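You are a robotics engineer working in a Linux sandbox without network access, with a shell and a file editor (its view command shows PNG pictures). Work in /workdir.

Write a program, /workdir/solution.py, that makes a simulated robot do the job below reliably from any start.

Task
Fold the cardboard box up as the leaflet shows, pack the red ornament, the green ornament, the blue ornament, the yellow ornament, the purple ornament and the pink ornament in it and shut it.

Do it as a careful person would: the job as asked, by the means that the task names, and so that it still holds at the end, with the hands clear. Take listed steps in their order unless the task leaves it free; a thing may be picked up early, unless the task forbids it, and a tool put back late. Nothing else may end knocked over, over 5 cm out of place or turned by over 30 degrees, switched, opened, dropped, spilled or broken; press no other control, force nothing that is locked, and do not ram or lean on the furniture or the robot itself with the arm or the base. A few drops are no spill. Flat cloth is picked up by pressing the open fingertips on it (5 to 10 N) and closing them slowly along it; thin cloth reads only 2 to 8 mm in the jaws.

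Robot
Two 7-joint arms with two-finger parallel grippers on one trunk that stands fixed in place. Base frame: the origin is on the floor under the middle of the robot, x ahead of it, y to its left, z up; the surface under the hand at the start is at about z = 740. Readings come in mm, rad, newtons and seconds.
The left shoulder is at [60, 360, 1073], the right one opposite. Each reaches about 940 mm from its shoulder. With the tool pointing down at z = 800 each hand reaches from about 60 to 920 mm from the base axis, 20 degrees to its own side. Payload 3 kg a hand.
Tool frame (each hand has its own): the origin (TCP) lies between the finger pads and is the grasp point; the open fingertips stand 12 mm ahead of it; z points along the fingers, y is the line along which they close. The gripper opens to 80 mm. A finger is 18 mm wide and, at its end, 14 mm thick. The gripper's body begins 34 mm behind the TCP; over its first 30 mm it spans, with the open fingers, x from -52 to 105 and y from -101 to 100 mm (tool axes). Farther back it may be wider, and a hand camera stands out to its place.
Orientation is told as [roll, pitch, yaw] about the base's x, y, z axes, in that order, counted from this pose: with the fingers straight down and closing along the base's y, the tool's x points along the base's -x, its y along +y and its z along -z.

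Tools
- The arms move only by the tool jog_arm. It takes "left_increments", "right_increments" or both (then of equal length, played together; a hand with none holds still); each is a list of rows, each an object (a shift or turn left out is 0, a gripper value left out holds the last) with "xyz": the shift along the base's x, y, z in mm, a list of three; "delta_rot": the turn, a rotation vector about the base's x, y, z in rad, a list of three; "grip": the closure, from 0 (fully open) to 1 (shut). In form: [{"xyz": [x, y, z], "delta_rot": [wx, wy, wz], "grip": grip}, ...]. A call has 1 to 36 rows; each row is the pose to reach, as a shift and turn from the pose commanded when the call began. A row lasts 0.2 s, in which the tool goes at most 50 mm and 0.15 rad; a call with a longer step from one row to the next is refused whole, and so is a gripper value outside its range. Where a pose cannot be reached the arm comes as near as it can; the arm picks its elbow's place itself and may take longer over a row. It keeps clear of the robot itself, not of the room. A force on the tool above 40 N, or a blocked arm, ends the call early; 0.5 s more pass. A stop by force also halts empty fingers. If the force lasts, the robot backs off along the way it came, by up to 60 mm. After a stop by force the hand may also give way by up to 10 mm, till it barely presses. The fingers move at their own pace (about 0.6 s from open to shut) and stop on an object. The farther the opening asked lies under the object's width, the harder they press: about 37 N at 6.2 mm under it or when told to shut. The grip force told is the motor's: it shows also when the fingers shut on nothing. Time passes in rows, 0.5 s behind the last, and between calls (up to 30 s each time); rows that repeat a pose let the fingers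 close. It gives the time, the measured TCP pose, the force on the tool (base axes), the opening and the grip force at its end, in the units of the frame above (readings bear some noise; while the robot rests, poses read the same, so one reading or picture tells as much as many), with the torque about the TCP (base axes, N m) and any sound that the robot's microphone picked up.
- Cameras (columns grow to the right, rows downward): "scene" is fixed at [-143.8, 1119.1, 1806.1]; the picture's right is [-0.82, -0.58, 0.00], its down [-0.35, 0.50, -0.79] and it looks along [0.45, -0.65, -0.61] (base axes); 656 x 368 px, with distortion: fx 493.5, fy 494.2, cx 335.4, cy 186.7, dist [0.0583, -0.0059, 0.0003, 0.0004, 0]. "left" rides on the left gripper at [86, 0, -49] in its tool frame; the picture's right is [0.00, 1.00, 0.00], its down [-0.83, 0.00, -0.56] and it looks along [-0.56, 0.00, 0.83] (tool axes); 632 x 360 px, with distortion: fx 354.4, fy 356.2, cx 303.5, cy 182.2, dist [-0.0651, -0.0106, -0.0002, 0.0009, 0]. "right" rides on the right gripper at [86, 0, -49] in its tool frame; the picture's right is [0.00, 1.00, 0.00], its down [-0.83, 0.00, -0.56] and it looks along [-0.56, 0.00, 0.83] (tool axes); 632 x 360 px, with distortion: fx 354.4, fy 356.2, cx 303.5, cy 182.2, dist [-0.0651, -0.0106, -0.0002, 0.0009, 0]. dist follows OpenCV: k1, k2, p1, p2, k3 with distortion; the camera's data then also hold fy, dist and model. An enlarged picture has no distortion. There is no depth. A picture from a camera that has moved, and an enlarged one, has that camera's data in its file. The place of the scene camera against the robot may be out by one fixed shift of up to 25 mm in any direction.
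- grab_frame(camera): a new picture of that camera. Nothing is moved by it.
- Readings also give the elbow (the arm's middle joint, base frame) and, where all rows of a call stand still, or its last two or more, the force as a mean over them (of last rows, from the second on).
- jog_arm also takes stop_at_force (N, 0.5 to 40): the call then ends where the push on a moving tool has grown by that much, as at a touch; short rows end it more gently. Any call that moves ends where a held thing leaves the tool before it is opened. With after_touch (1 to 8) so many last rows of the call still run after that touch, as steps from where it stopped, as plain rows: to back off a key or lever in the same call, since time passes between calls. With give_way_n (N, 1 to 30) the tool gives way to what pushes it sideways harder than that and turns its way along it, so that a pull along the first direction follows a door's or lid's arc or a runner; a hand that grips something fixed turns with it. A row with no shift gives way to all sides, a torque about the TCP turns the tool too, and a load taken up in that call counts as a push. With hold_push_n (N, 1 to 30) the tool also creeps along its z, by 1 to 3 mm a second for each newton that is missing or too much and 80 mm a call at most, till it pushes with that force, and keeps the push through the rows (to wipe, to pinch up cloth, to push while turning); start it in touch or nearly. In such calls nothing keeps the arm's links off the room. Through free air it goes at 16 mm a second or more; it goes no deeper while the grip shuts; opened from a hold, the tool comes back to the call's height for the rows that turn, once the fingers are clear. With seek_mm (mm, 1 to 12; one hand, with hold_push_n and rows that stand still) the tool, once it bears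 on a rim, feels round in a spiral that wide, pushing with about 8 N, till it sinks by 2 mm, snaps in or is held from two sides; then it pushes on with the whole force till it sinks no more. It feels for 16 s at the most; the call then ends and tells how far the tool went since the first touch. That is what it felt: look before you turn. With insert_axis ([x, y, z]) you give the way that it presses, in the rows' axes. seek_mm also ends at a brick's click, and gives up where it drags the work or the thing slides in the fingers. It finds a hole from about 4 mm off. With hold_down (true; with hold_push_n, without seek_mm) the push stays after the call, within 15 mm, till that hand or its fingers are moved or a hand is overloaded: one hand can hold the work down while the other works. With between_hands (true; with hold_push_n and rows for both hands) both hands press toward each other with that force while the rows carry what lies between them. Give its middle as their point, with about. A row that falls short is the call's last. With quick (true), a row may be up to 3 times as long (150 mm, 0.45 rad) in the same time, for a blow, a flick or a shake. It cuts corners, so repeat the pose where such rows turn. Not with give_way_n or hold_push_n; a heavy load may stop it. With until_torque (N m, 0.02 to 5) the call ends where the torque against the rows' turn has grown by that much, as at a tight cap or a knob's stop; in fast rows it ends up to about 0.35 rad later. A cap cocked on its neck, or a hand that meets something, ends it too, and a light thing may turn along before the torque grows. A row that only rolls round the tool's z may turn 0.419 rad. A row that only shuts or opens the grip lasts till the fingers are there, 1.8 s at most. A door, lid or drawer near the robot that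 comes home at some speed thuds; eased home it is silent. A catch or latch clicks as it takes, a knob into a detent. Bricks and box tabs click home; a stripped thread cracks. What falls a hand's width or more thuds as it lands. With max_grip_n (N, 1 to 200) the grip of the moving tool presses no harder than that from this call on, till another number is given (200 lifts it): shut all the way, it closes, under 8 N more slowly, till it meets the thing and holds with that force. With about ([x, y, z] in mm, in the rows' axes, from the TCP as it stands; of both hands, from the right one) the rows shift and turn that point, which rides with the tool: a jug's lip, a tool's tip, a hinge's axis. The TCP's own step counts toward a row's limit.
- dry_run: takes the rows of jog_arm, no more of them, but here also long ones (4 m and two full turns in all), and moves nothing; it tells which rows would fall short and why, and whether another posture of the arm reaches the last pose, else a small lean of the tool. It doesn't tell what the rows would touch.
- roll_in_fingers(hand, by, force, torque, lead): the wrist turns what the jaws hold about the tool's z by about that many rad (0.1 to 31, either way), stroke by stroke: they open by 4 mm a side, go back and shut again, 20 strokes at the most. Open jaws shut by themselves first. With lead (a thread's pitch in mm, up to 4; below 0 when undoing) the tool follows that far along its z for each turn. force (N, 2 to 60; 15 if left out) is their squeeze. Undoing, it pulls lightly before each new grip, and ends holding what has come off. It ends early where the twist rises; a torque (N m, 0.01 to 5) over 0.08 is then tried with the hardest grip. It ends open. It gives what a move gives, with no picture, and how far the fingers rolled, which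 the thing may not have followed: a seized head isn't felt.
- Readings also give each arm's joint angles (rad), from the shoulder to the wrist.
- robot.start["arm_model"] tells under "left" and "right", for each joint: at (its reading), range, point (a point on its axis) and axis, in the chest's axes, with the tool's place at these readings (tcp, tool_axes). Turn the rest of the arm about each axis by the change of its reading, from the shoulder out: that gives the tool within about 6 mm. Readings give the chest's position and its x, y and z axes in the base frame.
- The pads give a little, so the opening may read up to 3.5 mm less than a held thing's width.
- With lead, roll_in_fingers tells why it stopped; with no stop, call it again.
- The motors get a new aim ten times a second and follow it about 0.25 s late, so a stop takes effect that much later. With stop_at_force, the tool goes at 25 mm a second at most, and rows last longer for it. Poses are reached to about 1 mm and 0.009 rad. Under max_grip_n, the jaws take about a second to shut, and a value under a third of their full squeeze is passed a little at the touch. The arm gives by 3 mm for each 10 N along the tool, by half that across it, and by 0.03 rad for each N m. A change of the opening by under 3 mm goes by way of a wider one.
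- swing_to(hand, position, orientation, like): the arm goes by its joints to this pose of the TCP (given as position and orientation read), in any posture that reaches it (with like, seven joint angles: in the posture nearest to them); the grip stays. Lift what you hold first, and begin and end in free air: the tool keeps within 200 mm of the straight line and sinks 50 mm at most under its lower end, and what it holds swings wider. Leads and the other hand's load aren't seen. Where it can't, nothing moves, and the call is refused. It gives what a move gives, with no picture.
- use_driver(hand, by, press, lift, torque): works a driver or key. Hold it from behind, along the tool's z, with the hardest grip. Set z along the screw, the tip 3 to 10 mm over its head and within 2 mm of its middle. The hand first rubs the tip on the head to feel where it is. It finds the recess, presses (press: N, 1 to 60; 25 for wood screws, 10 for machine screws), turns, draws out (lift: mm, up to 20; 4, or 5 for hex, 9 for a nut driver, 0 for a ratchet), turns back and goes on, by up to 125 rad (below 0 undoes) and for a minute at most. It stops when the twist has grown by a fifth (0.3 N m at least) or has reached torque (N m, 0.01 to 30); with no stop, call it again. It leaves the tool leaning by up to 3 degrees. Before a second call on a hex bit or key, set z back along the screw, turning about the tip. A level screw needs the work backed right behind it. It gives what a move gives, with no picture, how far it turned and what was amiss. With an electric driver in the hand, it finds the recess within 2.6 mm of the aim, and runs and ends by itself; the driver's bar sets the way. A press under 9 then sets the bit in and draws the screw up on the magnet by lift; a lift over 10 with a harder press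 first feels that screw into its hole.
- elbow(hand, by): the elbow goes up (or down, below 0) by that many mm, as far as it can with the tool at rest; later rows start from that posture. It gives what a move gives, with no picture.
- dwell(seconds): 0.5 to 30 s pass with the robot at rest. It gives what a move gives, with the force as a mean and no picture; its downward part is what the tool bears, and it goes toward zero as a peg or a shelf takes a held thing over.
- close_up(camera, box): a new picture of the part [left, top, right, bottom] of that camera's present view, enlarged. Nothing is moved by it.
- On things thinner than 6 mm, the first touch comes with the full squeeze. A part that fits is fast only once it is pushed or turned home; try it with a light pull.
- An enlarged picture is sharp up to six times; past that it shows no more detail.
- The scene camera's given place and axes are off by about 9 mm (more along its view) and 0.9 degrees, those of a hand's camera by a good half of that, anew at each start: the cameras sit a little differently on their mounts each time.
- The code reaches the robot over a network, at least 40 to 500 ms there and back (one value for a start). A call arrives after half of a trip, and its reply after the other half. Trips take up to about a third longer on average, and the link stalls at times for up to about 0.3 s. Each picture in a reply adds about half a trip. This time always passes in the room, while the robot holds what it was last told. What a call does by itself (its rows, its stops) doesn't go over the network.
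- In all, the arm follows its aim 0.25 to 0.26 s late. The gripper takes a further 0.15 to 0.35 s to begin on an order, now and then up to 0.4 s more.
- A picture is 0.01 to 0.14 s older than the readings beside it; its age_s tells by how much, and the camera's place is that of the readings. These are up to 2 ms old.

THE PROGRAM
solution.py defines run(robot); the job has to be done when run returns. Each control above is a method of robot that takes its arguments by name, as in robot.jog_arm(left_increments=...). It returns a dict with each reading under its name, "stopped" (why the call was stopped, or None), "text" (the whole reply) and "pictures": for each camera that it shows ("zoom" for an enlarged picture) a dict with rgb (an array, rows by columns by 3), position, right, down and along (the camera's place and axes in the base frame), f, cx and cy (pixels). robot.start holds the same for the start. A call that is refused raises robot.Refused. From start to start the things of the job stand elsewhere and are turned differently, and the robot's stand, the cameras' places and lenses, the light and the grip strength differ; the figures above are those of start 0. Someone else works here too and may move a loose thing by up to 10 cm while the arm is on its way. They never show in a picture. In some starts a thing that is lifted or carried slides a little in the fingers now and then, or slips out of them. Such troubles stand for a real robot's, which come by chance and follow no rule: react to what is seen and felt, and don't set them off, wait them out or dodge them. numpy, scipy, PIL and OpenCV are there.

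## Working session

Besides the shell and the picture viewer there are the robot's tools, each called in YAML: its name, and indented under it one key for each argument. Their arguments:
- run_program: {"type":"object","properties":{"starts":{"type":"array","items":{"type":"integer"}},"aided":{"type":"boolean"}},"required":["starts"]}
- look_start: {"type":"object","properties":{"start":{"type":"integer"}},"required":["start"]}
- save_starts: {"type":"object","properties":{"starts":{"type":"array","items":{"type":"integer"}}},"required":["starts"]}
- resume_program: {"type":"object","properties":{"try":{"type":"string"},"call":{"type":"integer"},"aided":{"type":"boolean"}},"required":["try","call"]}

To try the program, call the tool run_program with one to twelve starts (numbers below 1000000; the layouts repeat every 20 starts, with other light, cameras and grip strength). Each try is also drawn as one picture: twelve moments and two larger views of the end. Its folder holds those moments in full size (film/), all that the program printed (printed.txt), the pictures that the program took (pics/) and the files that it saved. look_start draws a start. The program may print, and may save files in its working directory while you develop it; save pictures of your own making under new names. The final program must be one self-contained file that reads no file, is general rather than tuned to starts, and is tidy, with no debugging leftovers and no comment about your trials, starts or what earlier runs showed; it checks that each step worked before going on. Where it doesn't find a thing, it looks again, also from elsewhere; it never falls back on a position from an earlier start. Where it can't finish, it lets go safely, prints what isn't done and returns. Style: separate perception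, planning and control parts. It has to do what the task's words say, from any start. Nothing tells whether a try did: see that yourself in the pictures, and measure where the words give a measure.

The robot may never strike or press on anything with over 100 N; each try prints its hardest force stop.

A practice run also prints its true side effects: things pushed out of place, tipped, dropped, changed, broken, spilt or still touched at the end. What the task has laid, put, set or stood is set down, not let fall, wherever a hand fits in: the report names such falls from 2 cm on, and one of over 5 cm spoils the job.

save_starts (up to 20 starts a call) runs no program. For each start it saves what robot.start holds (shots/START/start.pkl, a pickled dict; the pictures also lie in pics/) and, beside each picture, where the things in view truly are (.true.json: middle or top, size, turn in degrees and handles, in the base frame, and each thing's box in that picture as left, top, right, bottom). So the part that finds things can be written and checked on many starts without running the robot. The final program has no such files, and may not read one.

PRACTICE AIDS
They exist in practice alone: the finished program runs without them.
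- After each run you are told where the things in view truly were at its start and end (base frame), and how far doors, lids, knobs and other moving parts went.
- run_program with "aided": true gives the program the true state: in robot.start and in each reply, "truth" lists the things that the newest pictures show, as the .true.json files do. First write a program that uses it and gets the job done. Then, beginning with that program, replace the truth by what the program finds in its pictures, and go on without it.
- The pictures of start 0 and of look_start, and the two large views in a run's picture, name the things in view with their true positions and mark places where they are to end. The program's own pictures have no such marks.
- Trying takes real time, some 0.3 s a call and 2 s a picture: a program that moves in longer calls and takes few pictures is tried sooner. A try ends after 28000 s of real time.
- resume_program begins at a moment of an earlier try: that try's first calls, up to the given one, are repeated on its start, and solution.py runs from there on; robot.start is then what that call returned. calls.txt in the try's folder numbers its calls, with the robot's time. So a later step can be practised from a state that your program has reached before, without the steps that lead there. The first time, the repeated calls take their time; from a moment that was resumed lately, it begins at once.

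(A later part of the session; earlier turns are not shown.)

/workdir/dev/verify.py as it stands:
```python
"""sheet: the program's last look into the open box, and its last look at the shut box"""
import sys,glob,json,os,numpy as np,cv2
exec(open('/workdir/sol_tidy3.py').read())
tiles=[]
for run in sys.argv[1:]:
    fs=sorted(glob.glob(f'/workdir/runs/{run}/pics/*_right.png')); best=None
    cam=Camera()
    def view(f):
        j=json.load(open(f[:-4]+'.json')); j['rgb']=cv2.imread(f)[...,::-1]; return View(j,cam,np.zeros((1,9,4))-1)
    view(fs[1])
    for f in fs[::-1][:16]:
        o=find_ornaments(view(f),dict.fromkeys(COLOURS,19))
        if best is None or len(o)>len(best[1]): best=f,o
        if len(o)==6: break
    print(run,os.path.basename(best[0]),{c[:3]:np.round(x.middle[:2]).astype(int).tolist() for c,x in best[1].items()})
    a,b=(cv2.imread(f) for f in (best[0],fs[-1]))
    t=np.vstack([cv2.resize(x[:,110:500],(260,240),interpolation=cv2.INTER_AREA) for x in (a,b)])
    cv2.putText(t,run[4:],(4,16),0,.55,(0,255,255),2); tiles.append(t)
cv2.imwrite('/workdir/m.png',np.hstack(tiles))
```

run_program:
  starts: [35,33,37,31,38]

```text
start 35: the program ran to its end; ended at 645 s after 379 calls; force stops 0; side effects: none; picture: runs/109_start35/film.png
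truly, at the start (base frame, mm): cardboard box middle [427.0, 79.0, 741.0], turned -92.0 degrees; red ornament middle [304.0, -144.0, 754.0], turned -88.0 degrees; cardboard box inside top [429.0, 79.0, 743.0], turned -92.0 degrees; green ornament middle [306.0, -220.0, 754.0], turned -71.0 degrees; blue ornament middle [380.0, -142.0, 754.0], turned -54.0 degrees; yellow ornament middle [382.0, -218.0, 754.0], turned -37.0 degrees; purple ornament middle [455.0, -140.0, 754.0], turned -20.0 degrees; pink ornament middle [458.0, -216.0, 754.0], turned -3.0 degrees; cardboard box back wall middle [516.0, 75.0, 741.0], turned to -0.0 degrees (shut 90.0, open 0.0); blue t-shirt middle [377.0, -410.0, 766.0]; cardboard box right back ear middle [511.0, -31.0, 741.0], turned to 0.0 degrees (shut 90.0, open 0.0); cardboard box right side middle [423.0, -27.0, 741.0], turned to 0.0 degrees (shut 90.0, open 0.0); grey tray middle [368.0, -410.0, 760.0], turned 90.0 degrees; cardboard box lid middle [599.0, 72.0, 741.0], turned to 0.0 degrees (shut 90.0, open 0.0); cardboard box right lid wing middle [598.0, -25.0, 741.0], turned to 0.0 degrees (shut 90.0, open 0.0); cardboard box left back ear middle [520.0, 181.0, 741.0], turned to 0.0 degrees (shut 90.0, open 0.0)
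truly, at the end (base frame, mm): cardboard box inside top [462.0, 62.0, 743.0], turned -88.0 degrees; cardboard box right lid wing middle [465.0, -21.0, 765.0], turned to 87.4 degrees (shut 90.0, open 0.0); cardboard box left lid wing middle [461.0, 145.0, 765.0], turned to 87.4 degrees (shut 90.0, open 0.0); cardboard box right side middle [463.0, -24.0, 761.0], turned to 91.0 degrees (shut 90.0, open 0.0); cardboard box left side middle [458.0, 148.0, 761.0], turned to 91.1 degrees (shut 90.0, open 0.0); cardboard box lid middle [465.0, 62.0, 779.0], turned to 90.8 degrees (shut 90.0, open 0.0); cardboard box wall top middle [395.0, 60.0, 781.0], turned to 82.1 degrees (shut 90.0, open 0.0); cardboard box back wall middle [529.0, 64.0, 761.0], turned to 90.3 degrees (shut 90.0, open 0.0); cardboard box lid flap middle [402.0, 60.0, 763.0], turned to 89.5 degrees (shut 90.0, open 0.0); cardboard box inner wall middle [398.0, 60.0, 762.0], turned to 96.8 degrees (shut 90.0, open 0.0); cardboard box front wall middle [391.0, 60.0, 761.0], turned to 89.3 degrees (shut 90.0, open 0.0); green t-shirt middle [401.0, 335.0, 766.0]; cream tray middle [410.0, 335.0, 760.0], turned -90.0 degrees; drying board middle [381.0, -180.0, 743.0], turned -88.0 degrees; box leaflet middle [788.0, -15.0, 873.0], turned -92.0 degrees; folded red t-shirt middle [608.0, -368.0, 750.0], turned -91.0 degrees
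truly, parts that move: cardboard box back wall turns from 90 (shut) to 0 (open) degrees: -0 at the start, -0 to 90.8 on the way, 90.3 at the end; cardboard box right back ear turns from 90 (shut) to 0 (open) degrees: 0 at the start, -67 to 163.7 on the way, 95 at the end; cardboard box right side turns from 90 (shut) to 0 (open) degrees: 0 at the start, 0 to 159.5 on the way, 91 at the end; cardboard box lid turns from 90 (shut) to 0 (open) degrees: 0 at the start, 0 to 90.8 on the way, 90.8 at the end; cardboard box right lid wing turns from 90 (shut) to 0 (open) degrees: 0 at the start, -0.2 to 104.3 on the way, 87.4 at the end; cardboard box left back ear turns from 90 (shut) to 0 (open) degrees: 0 at the start, -68.7 to 161.5 on the way, 94 at the end; cardboard box inner wall turns from 90 (shut) to 0 (open) degrees: 0 at the start, -1 to 110.2 on the way, 96.8 at the end; cardboard box wall top turns from 90 (shut) to 0 (open) degrees: -0 at the start, -0 to 99 on the way, 82.1 at the end
The box is folded, packed and shut.

start 33: the program ran to its end; ended at 798 s after 462 calls; force stops 0; side effects: none; picture: runs/109_start33/film.png
truly, at the start (base frame, mm): cardboard box middle [412.0, 83.0, 741.0], turned -91.0 degrees; red ornament middle [338.0, -133.0, 754.0], turned -88.0 degrees; cardboard box inside top [414.0, 83.0, 743.0], turned -91.0 degrees; green ornament middle [341.0, -209.0, 754.0], turned -71.0 degrees; blue ornament middle [414.0, -130.0, 754.0], turned -54.0 degrees; yellow ornament middle [417.0, -206.0, 754.0], turned -37.0 degrees; purple ornament middle [490.0, -127.0, 754.0], turned -20.0 degrees; pink ornament middle [493.0, -203.0, 754.0], turned -3.0 degrees; cardboard box back wall middle [501.0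, 81.0, 741.0], turned to -0.0 degrees (shut 90.0, open 0.0); cardboard box right back ear middle [498.0, -25.0, 741.0], turned to 0.0 degrees (shut 90.0, open 0.0); cardboard box lid middle [585.0, 79.0, 741.0], turned to 0.0 degrees (shut 90.0, open 0.0); blue t-shirt middle [377.0, -410.0, 766.0]; cardboard box left back ear middle [503.0, 187.0, 741.0], turned to 0.0 degrees (shut 90.0, open 0.0); cardboard box right side middle [410.0, -23.0, 741.0], turned to 0.0 degrees (shut 90.0, open 0.0); drying board middle [416.0, -168.0, 743.0], turned -88.0 degrees; cardboard box left side middle [415.0, 189.0, 741.0], turned to 0.0 degrees (shut 90.0, open 0.0)
truly, at the end (base frame, mm): cardboard box middle [455.0, 60.0, 741.0], turned -90.0 degrees; cardboard box inside top [456.0, 60.0, 743.0], turned -90.0 degrees; cardboard box left lid wing middle [458.0, 143.0, 765.0], turned to 87.5 degrees (shut 90.0, open 0.0); cardboard box right lid wing middle [458.0, -22.0, 765.0], turned to 87.3 degrees (shut 90.0, open 0.0); cardboard box left side middle [455.0, 146.0, 761.0], turned to 91.5 degrees (shut 90.0, open 0.0); cardboard box right side middle [454.0, -26.0, 761.0], turned to 90.8 degrees (shut 90.0, open 0.0); cardboard box lid middle [460.0, 60.0, 779.0], turned to 92.2 degrees (shut 90.0, open 0.0); cardboard box wall top middle [389.0, 61.0, 781.0], turned to 78.9 degrees (shut 90.0, open 0.0); cardboard box back wall middle [524.0, 60.0, 761.0], turned to 88.9 degrees (shut 90.0, open 0.0); cardboard box lid flap middle [396.0, 61.0, 763.0], turned to 87.7 degrees (shut 90.0, open 0.0); cardboard box inner wall middle [392.0, 61.0, 763.0], turned to 99.8 degrees (shut 90.0, open 0.0); drying board middle [416.0, -168.0, 743.0], turned -88.0 degrees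; cardboard box front wall middle [385.0, 61.0, 761.0], turned to 89.4 degrees (shut 90.0, open 0.0); green t-shirt middle [401.0, 338.0, 766.0]; cream tray middle [410.0, 339.0, 760.0], turned -90.0 degrees; box leaflet middle [783.0, -17.0, 873.0], turned -88.0 degrees
truly, parts that move: cardboard box back wall turns from 90 (shut) to 0 (open) degrees: -0 at the start, -0 to 90.8 on the way, 88.9 at the end; cardboard box right back ear turns from 90 (shut) to 0 (open) degrees: 0 at the start, -69.1 to 164.9 on the way, 95.1 at the end; cardboard box lid turns from 90 (shut) to 0 (open) degrees: 0 at the start, 0 to 92.2 on the way, 92.2 at the end; cardboard box left back ear turns from 90 (shut) to 0 (open) degrees: 0 at the start, -68.6 to 162.5 on the way, 94.7 at the end; cardboard box right side turns from 90 (shut) to 0 (open) degrees: 0 at the start, 0 to 159.9 on the way, 90.8 at the end; cardboard box left side turns from 90 (shut) to 0 (open) degrees: 0 at the start, 0 to 159.8 on the way, 91.5 at the end; cardboard box wall top turns from 90 (shut) to 0 (open) degrees: -0 at the start, -0.9 to 96.7 on the way, 78.9 at the end; cardboard box left front ear turns from 90 (shut) to 0 (open) degrees: 0 at the start, -68.3 to 157.3 on the way, 89.5 at the end
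Try 1: the ornament slipped out of the fingers.
Try 2: the fingers met something beside the green ornament.
Try 3: the ornament slipped out of the fingers.
The box is folded, packed and shut.

start 37: the program ran to its end; ended at 779 s after 385 calls; force stops 0; side effects: none; picture: runs/109_start37/film.png
truly, at the start (base frame, mm): cardboard box middle [378.0, 141.0, 741.0], turned -86.0 degrees; red ornament middle [324.0, -42.0, 754.0], turned -84.0 degrees; cardboard box inside top [380.0, 141.0, 743.0], turned -86.0 degrees; green ornament middle [331.0, -118.0, 754.0], turned -67.0 degrees; blue ornament middle [399.0, -35.0, 754.0], turned -50.0 degrees; yellow ornament middle [407.0, -110.0, 754.0], turned -33.0 degrees; purple ornament middle [475.0, -27.0, 754.0], turned -16.0 degrees; pink ornament middle [482.0, -103.0, 754.0], turned 1.0 degrees; folded red t-shirt middle [613.0, -272.0, 770.0], turned -89.0 degrees; folded red t-shirt middle [607.0, -268.0, 750.0], turned -91.0 degrees; cardboard box left lid wing middle [546.0, 249.0, 741.0], turned to 0.0 degrees (shut 90.0, open 0.0); blue t-shirt middle [377.0, -310.0, 766.0]; cardboard box lid flap middle [629.0, 158.0, 741.0], turned to 0.0 degrees (shut 90.0, open 0.0); cardboard box lid middle [550.0, 153.0, 741.0], turned to 0.0 degrees (shut 90.0, open 0.0); grey tray middle [368.0, -310.0, 760.0], turned 90.0 degrees; box leaflet middle [790.0, 96.0, 873.0], turned -90.0 degrees
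truly, at the end (base frame, mm): cardboard box inside top [461.0, 160.0, 743.0], turned -90.0 degrees; cardboard box left lid wing middle [462.0, 243.0, 765.0], turned to 87.4 degrees (shut 90.0, open 0.0); cardboard box right lid wing middle [463.0, 78.0, 765.0], turned to 87.4 degrees (shut 90.0, open 0.0); cardboard box left side middle [459.0, 246.0, 761.0], turned to 91.1 degrees (shut 90.0, open 0.0); cardboard box right side middle [460.0, 74.0, 761.0], turned to 90.9 degrees (shut 90.0, open 0.0); cardboard box lid middle [465.0, 160.0, 780.0], turned to 91.3 degrees (shut 90.0, open 0.0); cardboard box wall top middle [394.0, 160.0, 781.0], turned to 81.2 degrees (shut 90.0, open 0.0); cardboard box back wall middle [529.0, 161.0, 761.0], turned to 89.5 degrees (shut 90.0, open 0.0); cardboard box lid flap middle [401.0, 160.0, 763.0], turned to 88.7 degrees (shut 90.0, open 0.0); cardboard box inner wall middle [398.0, 160.0, 762.0], turned to 97.6 degrees (shut 90.0, open 0.0); cardboard box front wall middle [390.0, 160.0, 761.0], turned to 89.3 degrees (shut 90.0, open 0.0); drying board middle [403.0, -72.0, 743.0], turned -84.0 degrees; green t-shirt middle [401.0, 435.0, 766.0]; cream tray middle [410.0, 436.0, 760.0], turned -90.0 degrees; box leaflet middle [790.0, 96.0, 873.0], turned -90.0 degrees; folded red t-shirt middle [613.0, -272.0, 770.0], turned -89.0 degrees
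truly, parts that move: cardboard box left lid wing turns from 90 (shut) to 0 (open) degrees: 0 at the start, 0 to 109.3 on the way, 87.4 at the end; cardboard box lid flap turns from 90 (shut) to 0 (open) degrees: 0 at the start, -0.5 to 104.3 on the way, 88.7 at the end; cardboard box lid turns from 90 (shut) to 0 (open) degrees: 0 at the start, 0 to 91.3 on the way, 91.3 at the end; cardboard box front wall turns from 90 (shut) to 0 (open) degrees: -0 at the start, -0 to 90.8 on the way, 89.3 at the end; cardboard box wall top turns from 90 (shut) to 0 (open) degrees: -0 at the start, -0.2 to 98.8 on the way, 81.2 at the end; cardboard box right back ear turns from 90 (shut) to 0 (open) degrees: 0 at the start, -67.6 to 167.8 on the way, 96.6 at the end; cardboard box left side turns from 90 (shut) to 0 (open) degrees: 0 at the start, 0 to 161 on the way, 91.1 at the end; cardboard box right side turns from 90 (shut) to 0 (open) degrees: 0 at the start, 0 to 159.5 on the way, 90.9 at the end
The box is folded, packed and shut.

start 31: the program ran to its end; ended at 744 s after 379 calls; force stops 0; side effects: none; picture: runs/109_start31/film.png
truly, at the start (base frame, mm): cardboard box middle [398.0, 92.0, 741.0], turned -80.0 degrees; red ornament middle [400.0, -96.0, 754.0], turned -90.0 degrees; cardboard box inside top [399.0, 92.0, 743.0], turned -80.0 degrees; green ornament middle [400.0, -172.0, 754.0], turned -73.0 degrees; blue ornament middle [476.0, -97.0, 754.0], turned -56.0 degrees; yellow ornament middle [476.0, -173.0, 754.0], turned -39.0 degrees; purple ornament middle [552.0, -97.0, 754.0], turned -22.0 degrees; pink ornament middle [552.0, -173.0, 754.0], turned -5.0 degrees; folded red t-shirt middle [663.0, -322.0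, 770.0], turned -89.0 degrees; folded red t-shirt middle [657.0, -318.0, 750.0], turned -91.0 degrees; blue t-shirt middle [427.0, -360.0, 766.0]; grey tray middle [418.0, -360.0, 760.0], turned 90.0 degrees; cardboard box right side middle [417.0, -13.0, 741.0], turned to 0.0 degrees (shut 90.0, open 0.0); cardboard box back wall middle [485.0, 107.0, 741.0], turned to -0.0 degrees (shut 90.0, open 0.0); cardboard box front wall middle [310.0, 76.0, 741.0], turned to -0.0 degrees (shut 90.0, open 0.0); cardboard box right back ear middle [503.0, 3.0, 741.0], turned to 0.0 degrees (shut 90.0, open 0.0)
truly, at the end (base frame, mm): cardboard box inside top [498.0, 101.0, 743.0], turned -89.0 degrees; cardboard box right lid wing middle [501.0, 19.0, 765.0], turned to 87.5 degrees (shut 90.0, open 0.0); cardboard box left lid wing middle [498.0, 184.0, 765.0], turned to 87.5 degrees (shut 90.0, open 0.0); cardboard box right side middle [498.0, 15.0, 761.0], turned to 91.2 degrees (shut 90.0, open 0.0); cardboard box left side middle [495.0, 187.0, 761.0], turned to 91.4 degrees (shut 90.0, open 0.0); cardboard box lid middle [502.0, 101.0, 780.0], turned to 91.4 degrees (shut 90.0, open 0.0); cardboard box wall top middle [431.0, 100.0, 781.0], turned to 82.9 degrees (shut 90.0, open 0.0); cardboard box back wall middle [566.0, 102.0, 761.0], turned to 89.5 degrees (shut 90.0, open 0.0); cardboard box lid flap middle [438.0, 100.0, 763.0], turned to 88.6 degrees (shut 90.0, open 0.0); drying board middle [476.0, -135.0, 743.0], turned -90.0 degrees; cardboard box inner wall middle [434.0, 100.0, 762.0], turned to 96.0 degrees (shut 90.0, open 0.0); cardboard box front wall middle [427.0, 100.0, 761.0], turned to 89.3 degrees (shut 90.0, open 0.0); green t-shirt middle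 [451.0, 384.0, 766.0]; cream tray middle [460.0, 385.0, 760.0], turned -90.0 degrees; box leaflet middle [834.0, 15.0, 873.0], turned -90.0 degrees; folded red t-shirt middle [663.0, -322.0, 770.0], turned -89.0 degrees
truly, parts that move: cardboard box right side turns from 90 (shut) to 0 (open) degrees: 0 at the start, 0 to 159.7 on the way, 91.2 at the end; cardboard box back wall turns from 90 (shut) to 0 (open) degrees: -0 at the start, -0 to 90.9 on the way, 89.5 at the end; cardboard box front wall turns from 90 (shut) to 0 (open) degrees: -0 at the start, -0 to 91.3 on the way, 89.3 at the end; cardboard box right back ear turns from 90 (shut) to 0 (open) degrees: 0 at the start, -69 to 166.7 on the way, 96.5 at the end; cardboard box left front ear turns from 90 (shut) to 0 (open) degrees: 0 at the start, -70.9 to 156.5 on the way, 89.5 at the end; cardboard box wall top turns from 90 (shut) to 0 (open) degrees: -0 at the start, -0 to 98.9 on the way, 82.9 at the end; cardboard box right front ear turns from 90 (shut) to 0 (open) degrees: 0 at the start, -68.6 to 158.2 on the way, 89.5 at the end; cardboard box left side turns from 90 (shut) to 0 (open) degrees: 0 at the start, 0 to 160.4 on the way, 91.4 at the end
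The box is folded, packed and shut.

start 38: the program ran to its end; ended at 740 s after 387 calls; force stops 0; side effects: none; picture: runs/109_start38/film.png
truly, at the start (base frame, mm): cardboard box middle [465.0, 164.0, 741.0], turned -101.0 degrees; red ornament middle [454.0, -39.0, 754.0], turned -86.0 degrees; cardboard box inside top [467.0, 164.0, 743.0], turned -101.0 degrees; green ornament middle [460.0, -115.0, 754.0], turned -69.0 degrees; blue ornament middle [530.0, -33.0, 754.0], turned -52.0 degrees; yellow ornament middle [536.0, -109.0, 754.0], turned -35.0 degrees; purple ornament middle [606.0, -28.0, 754.0], turned -18.0 degrees; pink ornament middle [611.0, -104.0, 754.0], turned -1.0 degrees; blue t-shirt middle [477.0, -310.0, 766.0]; grey tray middle [468.0, -310.0, 760.0], turned 90.0 degrees; folded red t-shirt middle [713.0, -272.0, 770.0], turned -89.0 degrees; folded red t-shirt middle [707.0, -268.0, 750.0], turned -91.0 degrees; cardboard box left back ear middle [572.0, 251.0, 741.0], turned to 0.0 degrees (shut 90.0, open 0.0); cardboard box back wall middle [552.0, 147.0, 741.0], turned to -0.0 degrees (shut 90.0, open 0.0); cardboard box left lid wing middle [655.0, 225.0, 741.0], turned to 0.0 degrees (shut 90.0, open 0.0); drying board middle [533.0, -71.0, 743.0], turned -86.0 degrees
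truly, at the end (base frame, mm): cardboard box middle [503.0, 162.0, 741.0], turned -87.0 degrees; cardboard box inside top [505.0, 162.0, 743.0], turned -87.0 degrees; cardboard box left lid wing middle [502.0, 245.0, 765.0], turned to 87.5 degrees (shut 90.0, open 0.0); cardboard box right lid wing middle [510.0, 80.0, 765.0], turned to 87.4 degrees (shut 90.0, open 0.0); cardboard box left side middle [499.0, 248.0, 761.0], turned to 91.4 degrees (shut 90.0, open 0.0); cardboard box right side middle [507.0, 76.0, 761.0], turned to 90.9 degrees (shut 90.0, open 0.0); cardboard box lid middle [508.0, 162.0, 779.0], turned to 91.3 degrees (shut 90.0, open 0.0); cardboard box wall top middle [437.0, 159.0, 781.0], turned to 83.2 degrees (shut 90.0, open 0.0); cardboard box back wall middle [572.0, 165.0, 761.0], turned to 89.7 degrees (shut 90.0, open 0.0); drying board middle [533.0, -71.0, 743.0], turned -86.0 degrees; green t-shirt middle [501.0, 434.0, 766.0]; cardboard box lid flap middle [444.0, 159.0, 763.0], turned to 88.8 degrees (shut 90.0, open 0.0); cardboard box inner wall middle [441.0, 159.0, 762.0], turned to 95.6 degrees (shut 90.0, open 0.0); cardboard box front wall middle [434.0, 159.0, 761.0], turned to 89.3 degrees (shut 90.0, open 0.0); cream tray middle [510.0, 435.0, 760.0], turned -90.0 degrees; box leaflet middle [893.0, 83.0, 873.0], turned -90.0 degrees
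truly, parts that move: cardboard box left back ear turns from 90 (shut) to 0 (open) degrees: 0 at the start, -69.9 to 163.2 on the way, 95.2 at the end; cardboard box back wall turns from 90 (shut) to 0 (open) degrees: -0 at the start, -0 to 90.9 on the way, 89.7 at the end; cardboard box left lid wing turns from 90 (shut) to 0 (open) degrees: 0 at the start, 0 to 104.1 on the way, 87.5 at the end; cardboard box right lid wing turns from 90 (shut) to 0 (open) degrees: 0 at the start, -0.1 to 106.3 on the way, 87.4 at the end; cardboard box right back ear turns from 90 (shut) to 0 (open) degrees: 0 at the start, -52.5 to 166.2 on the way, 96.2 at the end; cardboard box inner wall turns from 90 (shut) to 0 (open) degrees: -0 at the start, -0.7 to 110.2 on the way, 95.6 at the end; cardboard box left front ear turns from 90 (shut) to 0 (open) degrees: 0 at the start, -69.4 to 155.7 on the way, 89.5 at the end; cardboard box right side turns from 90 (shut) to 0 (open) degrees: 0 at the start, 0 to 155 on the way, 90.9 at the end
Try 1: the yellow ornament is not where it was.
The box is folded, packed and shut.
```

```bash
cd /workdir; cmp solution.py sol_final2.py; timeout 500 python3 dev/verify.py runs/109_start35 runs/109_start33 runs/109_start37 runs/109_start31 runs/109_start38
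```

```text
Traceback (most recent call last):
  File "/workdir/dev/verify.py", line 10, in <module>
    view(fs[1])
         ~~^^^
IndexError: list index out of range
```

```bash
cd /workdir && cat dev/verify.py; ls runs/109_start35 runs/109_start35/pics | head -30; ls runs/109_start35/pics | wc -l
```

```text
"""sheet: the program's last look into the open box, and its last look at the shut box"""
import sys,glob,json,os,numpy as np,cv2
exec(open('/workdir/sol_tidy3.py').read())
tiles=[]
for run in sys.argv[1:]:
    fs=sorted(glob.glob(f'/workdir/runs/{run}/pics/*_right.png')); best=None
    cam=Camera()
    def view(f):
        j=json.load(open(f[:-4]+'.json')); j['rgb']=cv2.imread(f)[...,::-1]; return View(j,cam,np.zeros((1,9,4))-1)
    view(fs[1])
    for f in fs[::-1][:16]:
        o=find_ornaments(view(f),dict.fromkeys(COLOURS,19))
        if best is None or len(o)>len(best[1]): best=f,o
        if len(o)==6: break
    print(run,os.path.basename(best[0]),{c[:3]:np.round(x.middle[:2]).astype(int).tolist() for c,x in best[1].items()})
    a,b=(cv2.imread(f) for f in (best[0],fs[-1]))
    t=np.vstack([cv2.resize(x[:,110:500],(260,240),interpolation=cv2.INTER_AREA) for x in (a,b)])
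    cv2.putText(t,run[4:],(4,16),0,.55,(0,255,255),2); tiles.append(t)
cv2.imwrite('/workdir/m.png',np.hstack(tiles))
runs/109_start35:
calls.txt
film
film.png
pics
printed.txt
solution.py

runs/109_start35/pics:
000_left.json
000_left.png
000_right.json
000_right.png
000_scene.json
000_scene.png
002_left.json
002_left.png
004_left.json
004_left.png
005_right.json
005_right.png
008_left.json
008_left.png
009_right.json
009_right.png
012_left.json
012_left.png
013_right.json
013_right.png
021_left.json
216
```

```bash
cd /workdir && timeout 500 python3 dev/verify.py 109_start35 109_start33 109_start37 109_start31 109_start38
```

```text
109_start35 388_right.png {'red': [470, 52], 'gre': [506, 79], 'blu': [506, 23], 'yel': [476, 116], 'pur': [439, 87], 'pin': [457, 9]}
109_start33 479_right.png {'red': [450, 50], 'gre': [487, 81], 'blu': [487, 21], 'yel': [456, 117], 'pur': [419, 87], 'pin': [437, 6]}
109_start37 397_right.png {'red': [463, 145], 'gre': [499, 175], 'blu': [498, 116], 'yel': [467, 212], 'pur': [432, 182], 'pin': [449, 102]}
109_start31 386_right.png {'red': [495, 86], 'gre': [531, 112], 'blu': [529, 55], 'yel': [501, 147], 'pur': [464, 121], 'pin': [481, 40]}
109_start38 398_right.png {'red': [495, 152], 'gre': [531, 182], 'blu': [528, 122], 'yel': [501, 219], 'pur': [463, 190], 'pin': [479, 110]}
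```

View /workdir/m.png

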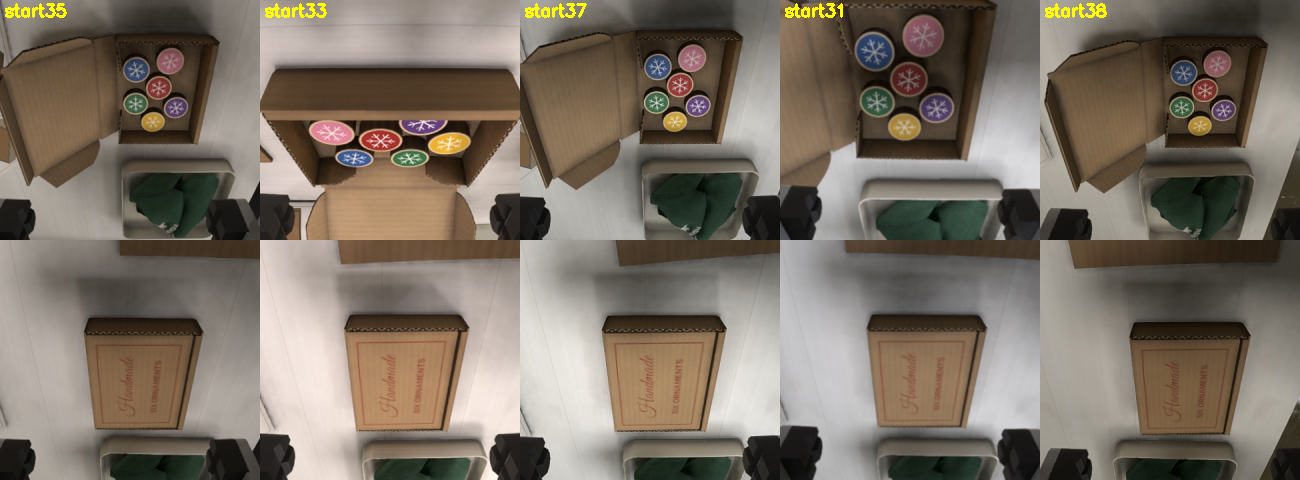

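run_program:
  starts: [30,32,34,36,39]

```text
start 30: the program ran to its end; ended at 647 s after 402 calls; force stops 0; side effects: none; picture: runs/110_start30/film.png
truly, at the start (base frame, mm): cardboard box middle [439.0, 151.0, 741.0], turned -102.0 degrees; red ornament middle [451.0, -41.0, 754.0], turned -90.0 degrees; cardboard box inside top [440.0, 151.0, 743.0], turned -102.0 degrees; green ornament middle [452.0, -117.0, 754.0], turned -73.0 degrees; blue ornament middle [527.0, -40.0, 754.0], turned -56.0 degrees; yellow ornament middle [528.0, -116.0, 754.0], turned -39.0 degrees; purple ornament middle [603.0, -40.0, 754.0], turned -22.0 degrees; pink ornament middle [604.0, -116.0, 754.0], turned -5.0 degrees; blue t-shirt middle [477.0, -310.0, 766.0]; grey tray middle [468.0, -310.0, 760.0], turned 90.0 degrees; folded red t-shirt middle [713.0, -272.0, 770.0], turned -89.0 degrees; cardboard box back wall middle [526.0, 134.0, 741.0], turned to -0.0 degrees (shut 90.0, open 0.0); cardboard box lid middle [607.0, 117.0, 741.0], turned to -0.0 degrees (shut 90.0, open 0.0); folded red t-shirt middle [708.0, -268.0, 750.0], turned -91.0 degrees; cardboard box left back ear middle [546.0, 238.0, 741.0], turned to 0.0 degrees (shut 90.0, open 0.0); cardboard box right back ear middle [504.0, 30.0, 741.0], turned to 0.0 degrees (shut 90.0, open 0.0)
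truly, at the end (base frame, mm): cardboard box inside top [500.0, 153.0, 743.0], turned -91.0 degrees; cardboard box left lid wing middle [501.0, 236.0, 765.0], turned to 87.2 degrees (shut 90.0, open 0.0); cardboard box right lid wing middle [499.0, 70.0, 765.0], turned to 87.2 degrees (shut 90.0, open 0.0); cardboard box left side middle [499.0, 240.0, 761.0], turned to 90.2 degrees (shut 90.0, open 0.0); cardboard box right side middle [497.0, 67.0, 761.0], turned to 89.9 degrees (shut 90.0, open 0.0); cardboard box lid middle [503.0, 153.0, 780.0], turned to 90.0 degrees (shut 90.0, open 0.0); cardboard box wall top middle [432.0, 154.0, 781.0], turned to 83.0 degrees (shut 90.0, open 0.0); cardboard box back wall middle [567.0, 153.0, 761.0], turned to 90.7 degrees (shut 90.0, open 0.0); drying board middle [527.0, -78.0, 743.0], turned -90.0 degrees; cardboard box lid flap middle [439.0, 154.0, 764.0], turned to 90.3 degrees (shut 90.0, open 0.0); cardboard box inner wall middle [436.0, 154.0, 762.0], turned to 95.9 degrees (shut 90.0, open 0.0); green t-shirt middle [501.0, 435.0, 766.0]; cardboard box front wall middle [429.0, 154.0, 761.0], turned to 89.3 degrees (shut 90.0, open 0.0); cream tray middle [510.0, 435.0, 760.0], turned -90.0 degrees; box leaflet middle [884.0, 67.0, 873.0], turned -90.0 degrees; blue t-shirt middle [477.0, -310.0, 766.0]
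truly, parts that move: cardboard box back wall turns from 90 (shut) to 0 (open) degrees: -0 at the start, -0 to 90.8 on the way, 90.7 at the end; cardboard box lid turns from 90 (shut) to 0 (open) degrees: -0 at the start, -0 to 90 on the way, 90 at the end; cardboard box left back ear turns from 90 (shut) to 0 (open) degrees: 0 at the start, -61 to 162.8 on the way, 94.5 at the end; cardboard box right back ear turns from 90 (shut) to 0 (open) degrees: 0 at the start, -53.3 to 163.8 on the way, 95 at the end; cardboard box inner wall turns from 90 (shut) to 0 (open) degrees: -0 at the start, -0.6 to 109.5 on the way, 95.9 at the end; cardboard box wall top turns from 90 (shut) to 0 (open) degrees: -0 at the start, -0.9 to 98.3 on the way, 83 at the end; cardboard box front wall turns from 90 (shut) to 0 (open) degrees: -0 at the start, -0 to 90.7 on the way, 89.3 at the end; cardboard box left front ear turns from 90 (shut) to 0 (open) degrees: 0 at the start, -60.6 to 152.6 on the way, 89.5 at the end
Try 1: the ornament slipped out of the fingers.
The box is folded, packed and shut.

start 32: the program ran to its end; ended at 779 s after 380 calls; force stops 0; side effects: none; picture: runs/110_start32/film.png
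truly, at the start (base frame, mm): cardboard box middle [391.0, 41.0, 741.0], turned -92.0 degrees; red ornament middle [419.0, -132.0, 754.0], turned -88.0 degrees; cardboard box inside top [392.0, 41.0, 743.0], turned -92.0 degrees; green ornament middle [422.0, -208.0, 754.0], turned -71.0 degrees; blue ornament middle [495.0, -129.0, 754.0], turned -54.0 degrees; yellow ornament middle [497.0, -205.0, 754.0], turned -37.0 degrees; purple ornament middle [571.0, -126.0, 754.0], turned -20.0 degrees; pink ornament middle [573.0, -202.0, 754.0], turned -3.0 degrees; folded red t-shirt middle [663.0, -372.0, 770.0], turned -89.0 degrees; cardboard box left lid wing middle [569.0, 130.0, 741.0], turned to 0.0 degrees (shut 90.0, open 0.0); cardboard box lid flap middle [642.0, 30.0, 741.0], turned to 0.0 degrees (shut 90.0, open 0.0); folded red t-shirt middle [657.0, -368.0, 750.0], turned -91.0 degrees; box leaflet middle [830.0, 4.0, 873.0], turned -91.0 degrees; cardboard box lid middle [563.0, 33.0, 741.0], turned to -0.0 degrees (shut 90.0, open 0.0); blue t-shirt middle [427.0, -410.0, 766.0]; cardboard box left back ear middle [483.0, 143.0, 741.0], turned to 0.0 degrees (shut 90.0, open 0.0)
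truly, at the end (base frame, mm): cardboard box inside top [498.0, 62.0, 743.0], turned -88.0 degrees; cardboard box left lid wing middle [497.0, 145.0, 765.0], turned to 87.5 degrees (shut 90.0, open 0.0); cardboard box right lid wing middle [501.0, -21.0, 765.0], turned to 87.4 degrees (shut 90.0, open 0.0); cardboard box left side middle [494.0, 148.0, 761.0], turned to 91.3 degrees (shut 90.0, open 0.0); cardboard box right side middle [498.0, -24.0, 761.0], turned to 91.2 degrees (shut 90.0, open 0.0); cardboard box lid middle [501.0, 62.0, 779.0], turned to 91.4 degrees (shut 90.0, open 0.0); cardboard box wall top middle [430.0, 60.0, 781.0], turned to 81.1 degrees (shut 90.0, open 0.0); cardboard box back wall middle [565.0, 64.0, 761.0], turned to 89.5 degrees (shut 90.0, open 0.0); drying board middle [496.0, -167.0, 743.0], turned -88.0 degrees; cardboard box lid flap middle [437.0, 60.0, 763.0], turned to 88.6 degrees (shut 90.0, open 0.0); cardboard box inner wall middle [434.0, 60.0, 762.0], turned to 97.8 degrees (shut 90.0, open 0.0); cardboard box front wall middle [427.0, 60.0, 761.0], turned to 89.3 degrees (shut 90.0, open 0.0); green t-shirt middle [451.0, 335.0, 766.0]; cream tray middle [460.0, 335.0, 760.0], turned -90.0 degrees; box leaflet middle [830.0, 4.0, 873.0], turned -91.0 degrees; folded red t-shirt middle [663.0, -372.0, 770.0], turned -89.0 degrees
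truly, parts that move: cardboard box left lid wing turns from 90 (shut) to 0 (open) degrees: 0 at the start, 0 to 104.7 on the way, 87.5 at the end; cardboard box lid flap turns from 90 (shut) to 0 (open) degrees: 0 at the start, 0 to 104.3 on the way, 88.6 at the end; cardboard box lid turns from 90 (shut) to 0 (open) degrees: -0 at the start, -0 to 91.4 on the way, 91.4 at the end; cardboard box left back ear turns from 90 (shut) to 0 (open) degrees: 0 at the start, -69.7 to 165.4 on the way, 96.7 at the end; cardboard box right lid wing turns from 90 (shut) to 0 (open) degrees: 0 at the start, 0 to 105.8 on the way, 87.4 at the end; cardboard box right back ear turns from 90 (shut) to 0 (open) degrees: 0 at the start, -68.6 to 166.6 on the way, 97.1 at the end; cardboard box left front ear turns from 90 (shut) to 0 (open) degrees: 0 at the start, -69.3 to 155.5 on the way, 89.5 at the end; cardboard box right side turns from 90 (shut) to 0 (open) degrees: 0 at the start, 0 to 159.7 on the way, 91.2 at the end
The box is folded, packed and shut.

start 34: the program ran to its end; ended at 739 s after 382 calls; force stops 0; side effects: none; picture: runs/110_start34/film.png
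truly, at the start (base frame, mm): cardboard box middle [449.0, 101.0, 741.0], turned -104.0 degrees; red ornament middle [339.0, -92.0, 754.0], turned -92.0 degrees; cardboard box inside top [450.0, 101.0, 743.0], turned -104.0 degrees; green ornament middle [335.0, -168.0, 754.0], turned -75.0 degrees; blue ornament middle [414.0, -95.0, 754.0], turned -58.0 degrees; yellow ornament middle [411.0, -171.0, 754.0], turned -41.0 degrees; purple ornament middle [490.0, -99.0, 754.0], turned -24.0 degrees; pink ornament middle [487.0, -175.0, 754.0], turned -7.0 degrees; folded red t-shirt middle [663.0, -322.0, 770.0], turned -89.0 degrees; blue t-shirt middle [427.0, -360.0, 766.0]; folded red t-shirt middle [658.0, -318.0, 750.0], turned -91.0 degrees; cardboard box back wall middle [535.0, 80.0, 741.0], turned to -0.0 degrees (shut 90.0, open 0.0); cardboard box left back ear middle [560.0, 183.0, 741.0], turned to 0.0 degrees (shut 90.0, open 0.0); grey tray middle [418.0, -360.0, 760.0], turned 90.0 degrees; cardboard box left side middle [474.0, 204.0, 741.0], turned to 0.0 degrees (shut 90.0, open 0.0); cardboard box lid middle [616.0, 60.0, 741.0], turned to 0.0 degrees (shut 90.0, open 0.0)
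truly, at the end (base frame, mm): cardboard box inside top [495.0, 100.0, 743.0], turned -89.0 degrees; cardboard box left lid wing middle [495.0, 182.0, 765.0], turned to 87.5 degrees (shut 90.0, open 0.0); cardboard box right lid wing middle [497.0, 17.0, 765.0], turned to 87.3 degrees (shut 90.0, open 0.0); cardboard box left side middle [493.0, 186.0, 761.0], turned to 91.3 degrees (shut 90.0, open 0.0); cardboard box right side middle [495.0, 13.0, 761.0], turned to 90.6 degrees (shut 90.0, open 0.0); cardboard box lid middle [498.0, 100.0, 779.0], turned to 90.9 degrees (shut 90.0, open 0.0); cardboard box wall top middle [428.0, 99.0, 781.0], turned to 81.9 degrees (shut 90.0, open 0.0); cardboard box back wall middle [563.0, 101.0, 761.0], turned to 90.3 degrees (shut 90.0, open 0.0); cardboard box lid flap middle [435.0, 99.0, 762.0], turned to 89.3 degrees (shut 90.0, open 0.0); cardboard box inner wall middle [432.0, 99.0, 762.0], turned to 96.9 degrees (shut 90.0, open 0.0); cardboard box front wall middle [424.0, 99.0, 761.0], turned to 89.3 degrees (shut 90.0, open 0.0); green t-shirt middle [451.0, 385.0, 766.0]; drying board middle [413.0, -133.0, 743.0], turned -92.0 degrees; cream tray middle [460.0, 385.0, 760.0], turned -90.0 degrees; box leaflet middle [834.0, 15.0, 873.0], turned -90.0 degrees; folded red t-shirt middle [658.0, -318.0, 750.0], turned -91.0 degrees
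truly, parts that move: cardboard box back wall turns from 90 (shut) to 0 (open) degrees: -0 at the start, -0 to 90.9 on the way, 90.3 at the end; cardboard box left back ear turns from 90 (shut) to 0 (open) degrees: 0 at the start, -71.6 to 164.1 on the way, 96 at the end; cardboard box left side turns from 90 (shut) to 0 (open) degrees: 0 at the start, 0 to 160.6 on the way, 91.3 at the end; cardboard box lid turns from 90 (shut) to 0 (open) degrees: 0 at the start, 0 to 90.9 on the way, 90.9 at the end; cardboard box inner wall turns from 90 (shut) to 0 (open) degrees: 0 at the start, -1 to 110.3 on the way, 96.9 at the end; cardboard box wall top turns from 90 (shut) to 0 (open) degrees: -0 at the start, -0 to 98.9 on the way, 81.9 at the end; cardboard box front wall turns from 90 (shut) to 0 (open) degrees: -0 at the start, -0 to 91 on the way, 89.3 at the end; cardboard box left front ear turns from 90 (shut) to 0 (open) degrees: 0 at the start, -71.2 to 156.6 on the way, 89.5 at the end
The box is folded, packed and shut.

start 36: the program ran to its end; ended at 633 s after 376 calls; force stops 0; side effects: none; picture: runs/110_start36/film.png
truly, at the start (base frame, mm): cardboard box middle [507.0, 90.0, 741.0], turned -112.0 degrees; red ornament middle [513.0, -178.0, 754.0], turned 86.0 degrees; cardboard box inside top [508.0, 89.0, 743.0], turned -112.0 degrees; green ornament middle [519.0, -102.0, 754.0], turned 103.0 degrees; blue ornament middle [437.0, -172.0, 754.0], turned 120.0 degrees; yellow ornament middle [443.0, -96.0, 754.0], turned 137.0 degrees; purple ornament middle [361.0, -166.0, 754.0], turned 154.0 degrees; pink ornament middle [367.0, -90.0, 754.0], turned 171.0 degrees; blue t-shirt middle [477.0, -360.0, 766.0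]; cardboard box left side middle [546.0, 189.0, 741.0], turned to 0.0 degrees (shut 90.0, open 0.0); cardboard box left front ear middle [462.0, 222.0, 741.0], turned to 0.0 degrees (shut 90.0, open 0.0); grey tray middle [468.0, -360.0, 760.0], turned 90.0 degrees; cardboard box front wall middle [424.0, 123.0, 741.0], turned to -0.0 degrees (shut 90.0, open 0.0); cardboard box wall top middle [403.0, 131.0, 741.0], turned to -0.0 degrees (shut 90.0, open 0.0); drying board middle [440.0, -134.0, 743.0], turned 86.0 degrees; cardboard box inner wall middle [382.0, 139.0, 741.0], turned to 0.0 degrees (shut 90.0, open 0.0)
truly, at the end (base frame, mm): cardboard box inside top [513.0, 107.0, 743.0], turned -87.0 degrees; cardboard box left lid wing middle [508.0, 190.0, 765.0], turned to 87.2 degrees (shut 90.0, open 0.0); cardboard box right lid wing middle [518.0, 25.0, 765.0], turned to 87.3 degrees (shut 90.0, open 0.0); cardboard box left side middle [506.0, 193.0, 761.0], turned to 90.1 degrees (shut 90.0, open 0.0); cardboard box right side middle [516.0, 21.0, 761.0], turned to 90.4 degrees (shut 90.0, open 0.0); cardboard box lid middle [515.0, 107.0, 780.0], turned to 90.0 degrees (shut 90.0, open 0.0); cardboard box wall top middle [445.0, 103.0, 781.0], turned to 81.3 degrees (shut 90.0, open 0.0); cardboard box back wall middle [580.0, 111.0, 761.0], turned to 90.7 degrees (shut 90.0, open 0.0); cardboard box lid flap middle [452.0, 104.0, 764.0], turned to 90.3 degrees (shut 90.0, open 0.0); green t-shirt middle [501.0, 385.0, 766.0]; cardboard box inner wall middle [449.0, 104.0, 762.0], turned to 97.5 degrees (shut 90.0, open 0.0); cardboard box front wall middle [442.0, 103.0, 761.0], turned to 89.3 degrees (shut 90.0, open 0.0); cream tray middle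 [510.0, 385.0, 760.0], turned -90.0 degrees; drying board middle [440.0, -134.0, 743.0], turned 86.0 degrees; box leaflet middle [884.0, 15.0, 873.0], turned -90.0 degrees; blue t-shirt middle [477.0, -360.0, 766.0]
truly, parts that move: cardboard box left side turns from 90 (shut) to 0 (open) degrees: 0 at the start, 0 to 157.8 on the way, 90.1 at the end; cardboard box left front ear turns from 90 (shut) to 0 (open) degrees: 0 at the start, -60.9 to 157.6 on the way, 89.5 at the end; cardboard box front wall turns from 90 (shut) to 0 (open) degrees: -0 at the start, -0 to 91 on the way, 89.3 at the end; cardboard box wall top turns from 90 (shut) to 0 (open) degrees: -0 at the start, -0 to 98.3 on the way, 81.3 at the end; cardboard box inner wall turns from 90 (shut) to 0 (open) degrees: 0 at the start, -0.7 to 112.1 on the way, 97.5 at the end; cardboard box right back ear turns from 90 (shut) to 0 (open) degrees: 0 at the start, -61.8 to 163.6 on the way, 95.1 at the end; cardboard box right side turns from 90 (shut) to 0 (open) degrees: 0 at the start, 0 to 158 on the way, 90.4 at the end; cardboard box right lid wing turns from 90 (shut) to 0 (open) degrees: 0 at the start, -0.2 to 103.8 on the way, 87.3 at the end
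The box is folded, packed and shut.

start 39: the program ran to its end; ended at 714 s after 377 calls; force stops 0; side effects: none; picture: runs/110_start39/film.png
truly, at the start (base frame, mm): cardboard box middle [428.0, 136.0, 741.0], turned -84.0 degrees; red ornament middle [444.0, -32.0, 754.0], turned -93.0 degrees; cardboard box inside top [430.0, 137.0, 743.0], turned -84.0 degrees; green ornament middle [440.0, -108.0, 754.0], turned -76.0 degrees; blue ornament middle [520.0, -36.0, 754.0], turned -59.0 degrees; yellow ornament middle [516.0, -112.0, 754.0], turned -42.0 degrees; purple ornament middle [596.0, -40.0, 754.0], turned -25.0 degrees; pink ornament middle [592.0, -116.0, 754.0], turned -8.0 degrees; blue t-shirt middle [477.0, -310.0, 766.0]; cardboard box left back ear middle [504.0, 251.0, 741.0], turned to 0.0 degrees (shut 90.0, open 0.0); cardboard box left lid wing middle [591.0, 251.0, 741.0], turned to 0.0 degrees (shut 90.0, open 0.0); grey tray middle [468.0, -310.0, 760.0], turned 90.0 degrees; cardboard box back wall middle [516.0, 146.0, 741.0], turned to -0.0 degrees (shut 90.0, open 0.0); cardboard box lid middle [599.0, 155.0, 741.0], turned to -0.0 degrees (shut 90.0, open 0.0); cardboard box left side middle [417.0, 242.0, 741.0], turned to 0.0 degrees (shut 90.0, open 0.0); green t-shirt middle [501.0, 434.0, 766.0]
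truly, at the end (base frame, mm): cardboard box inside top [500.0, 165.0, 743.0], turned -89.0 degrees; cardboard box left lid wing middle [500.0, 248.0, 765.0], turned to 87.5 degrees (shut 90.0, open 0.0); cardboard box right lid wing middle [502.0, 83.0, 765.0], turned to 87.4 degrees (shut 90.0, open 0.0); cardboard box left side middle [497.0, 251.0, 761.0], turned to 91.3 degrees (shut 90.0, open 0.0); cardboard box right side middle [499.0, 79.0, 761.0], turned to 91.0 degrees (shut 90.0, open 0.0); cardboard box lid middle [503.0, 165.0, 780.0], turned to 90.9 degrees (shut 90.0, open 0.0); cardboard box wall top middle [432.0, 165.0, 781.0], turned to 82.4 degrees (shut 90.0, open 0.0); cardboard box back wall middle [567.0, 166.0, 761.0], turned to 89.7 degrees (shut 90.0, open 0.0); green t-shirt middle [501.0, 434.0, 766.0]; cardboard box lid flap middle [440.0, 165.0, 764.0], turned to 89.1 degrees (shut 90.0, open 0.0); drying board middle [518.0, -74.0, 743.0], turned -93.0 degrees; cardboard box inner wall middle [436.0, 165.0, 762.0], turned to 96.5 degrees (shut 90.0, open 0.0); cardboard box front wall middle [429.0, 165.0, 761.0], turned to 89.3 degrees (shut 90.0, open 0.0); cream tray middle [510.0, 435.0, 760.0], turned -90.0 degrees; box leaflet middle [884.0, 65.0, 873.0], turned -90.0 degrees; blue t-shirt middle [477.0, -310.0, 766.0]
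truly, parts that move: cardboard box left back ear turns from 90 (shut) to 0 (open) degrees: 0 at the start, -70.9 to 164 on the way, 95.5 at the end; cardboard box left lid wing turns from 90 (shut) to 0 (open) degrees: 0 at the start, 0 to 108.4 on the way, 87.5 at the end; cardboard box back wall turns from 90 (shut) to 0 (open) degrees: -0 at the start, -0.2 to 90.9 on the way, 89.7 at the end; cardboard box lid turns from 90 (shut) to 0 (open) degrees: -0 at the start, -0.3 to 90.9 on the way, 90.9 at the end; cardboard box left side turns from 90 (shut) to 0 (open) degrees: 0 at the start, 0 to 160.4 on the way, 91.3 at the end; cardboard box inner wall turns from 90 (shut) to 0 (open) degrees: -0 at the start, -0.6 to 109.5 on the way, 96.5 at the end; cardboard box wall top turns from 90 (shut) to 0 (open) degrees: -0 at the start, -0.9 to 99.1 on the way, 82.4 at the end; cardboard box front wall turns from 90 (shut) to 0 (open) degrees: -0 at the start, -0 to 90.7 on the way, 89.3 at the end
The box is folded, packed and shut.
```

```bash
cd /workdir; timeout 500 python3 dev/verify.py 110_start30 110_start32 110_start34 110_start36 110_start39
```

```text
110_start30 412_right.png {'red': [496, 139], 'gre': [532, 168], 'blu': [529, 110], 'yel': [502, 207], 'pur': [465, 178], 'pin': [481, 97]}
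110_start32 394_right.png {'red': [499, 52], 'gre': [534, 82], 'blu': [533, 24], 'yel': [503, 116], 'pur': [468, 88], 'pin': [484, 8]}
110_start34 393_right.png {'red': [494, 93], 'gre': [531, 121], 'blu': [531, 63], 'yel': [501, 157], 'pur': [463, 129], 'pin': [482, 47]}
110_start36 384_right.png {'red': [514, 93], 'gre': [549, 118], 'blu': [549, 67], 'yel': [519, 156], 'pur': [483, 130], 'pin': [501, 48]}
110_start39 388_right.png {'red': [497, 156], 'gre': [533, 187], 'blu': [532, 127], 'yel': [503, 221], 'pur': [465, 193], 'pin': [483, 112]}
```

View /workdir/m.png

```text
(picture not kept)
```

```bash
cd /workdir && cmp solution.py sol_final2.py && echo same
```

```text
same
```

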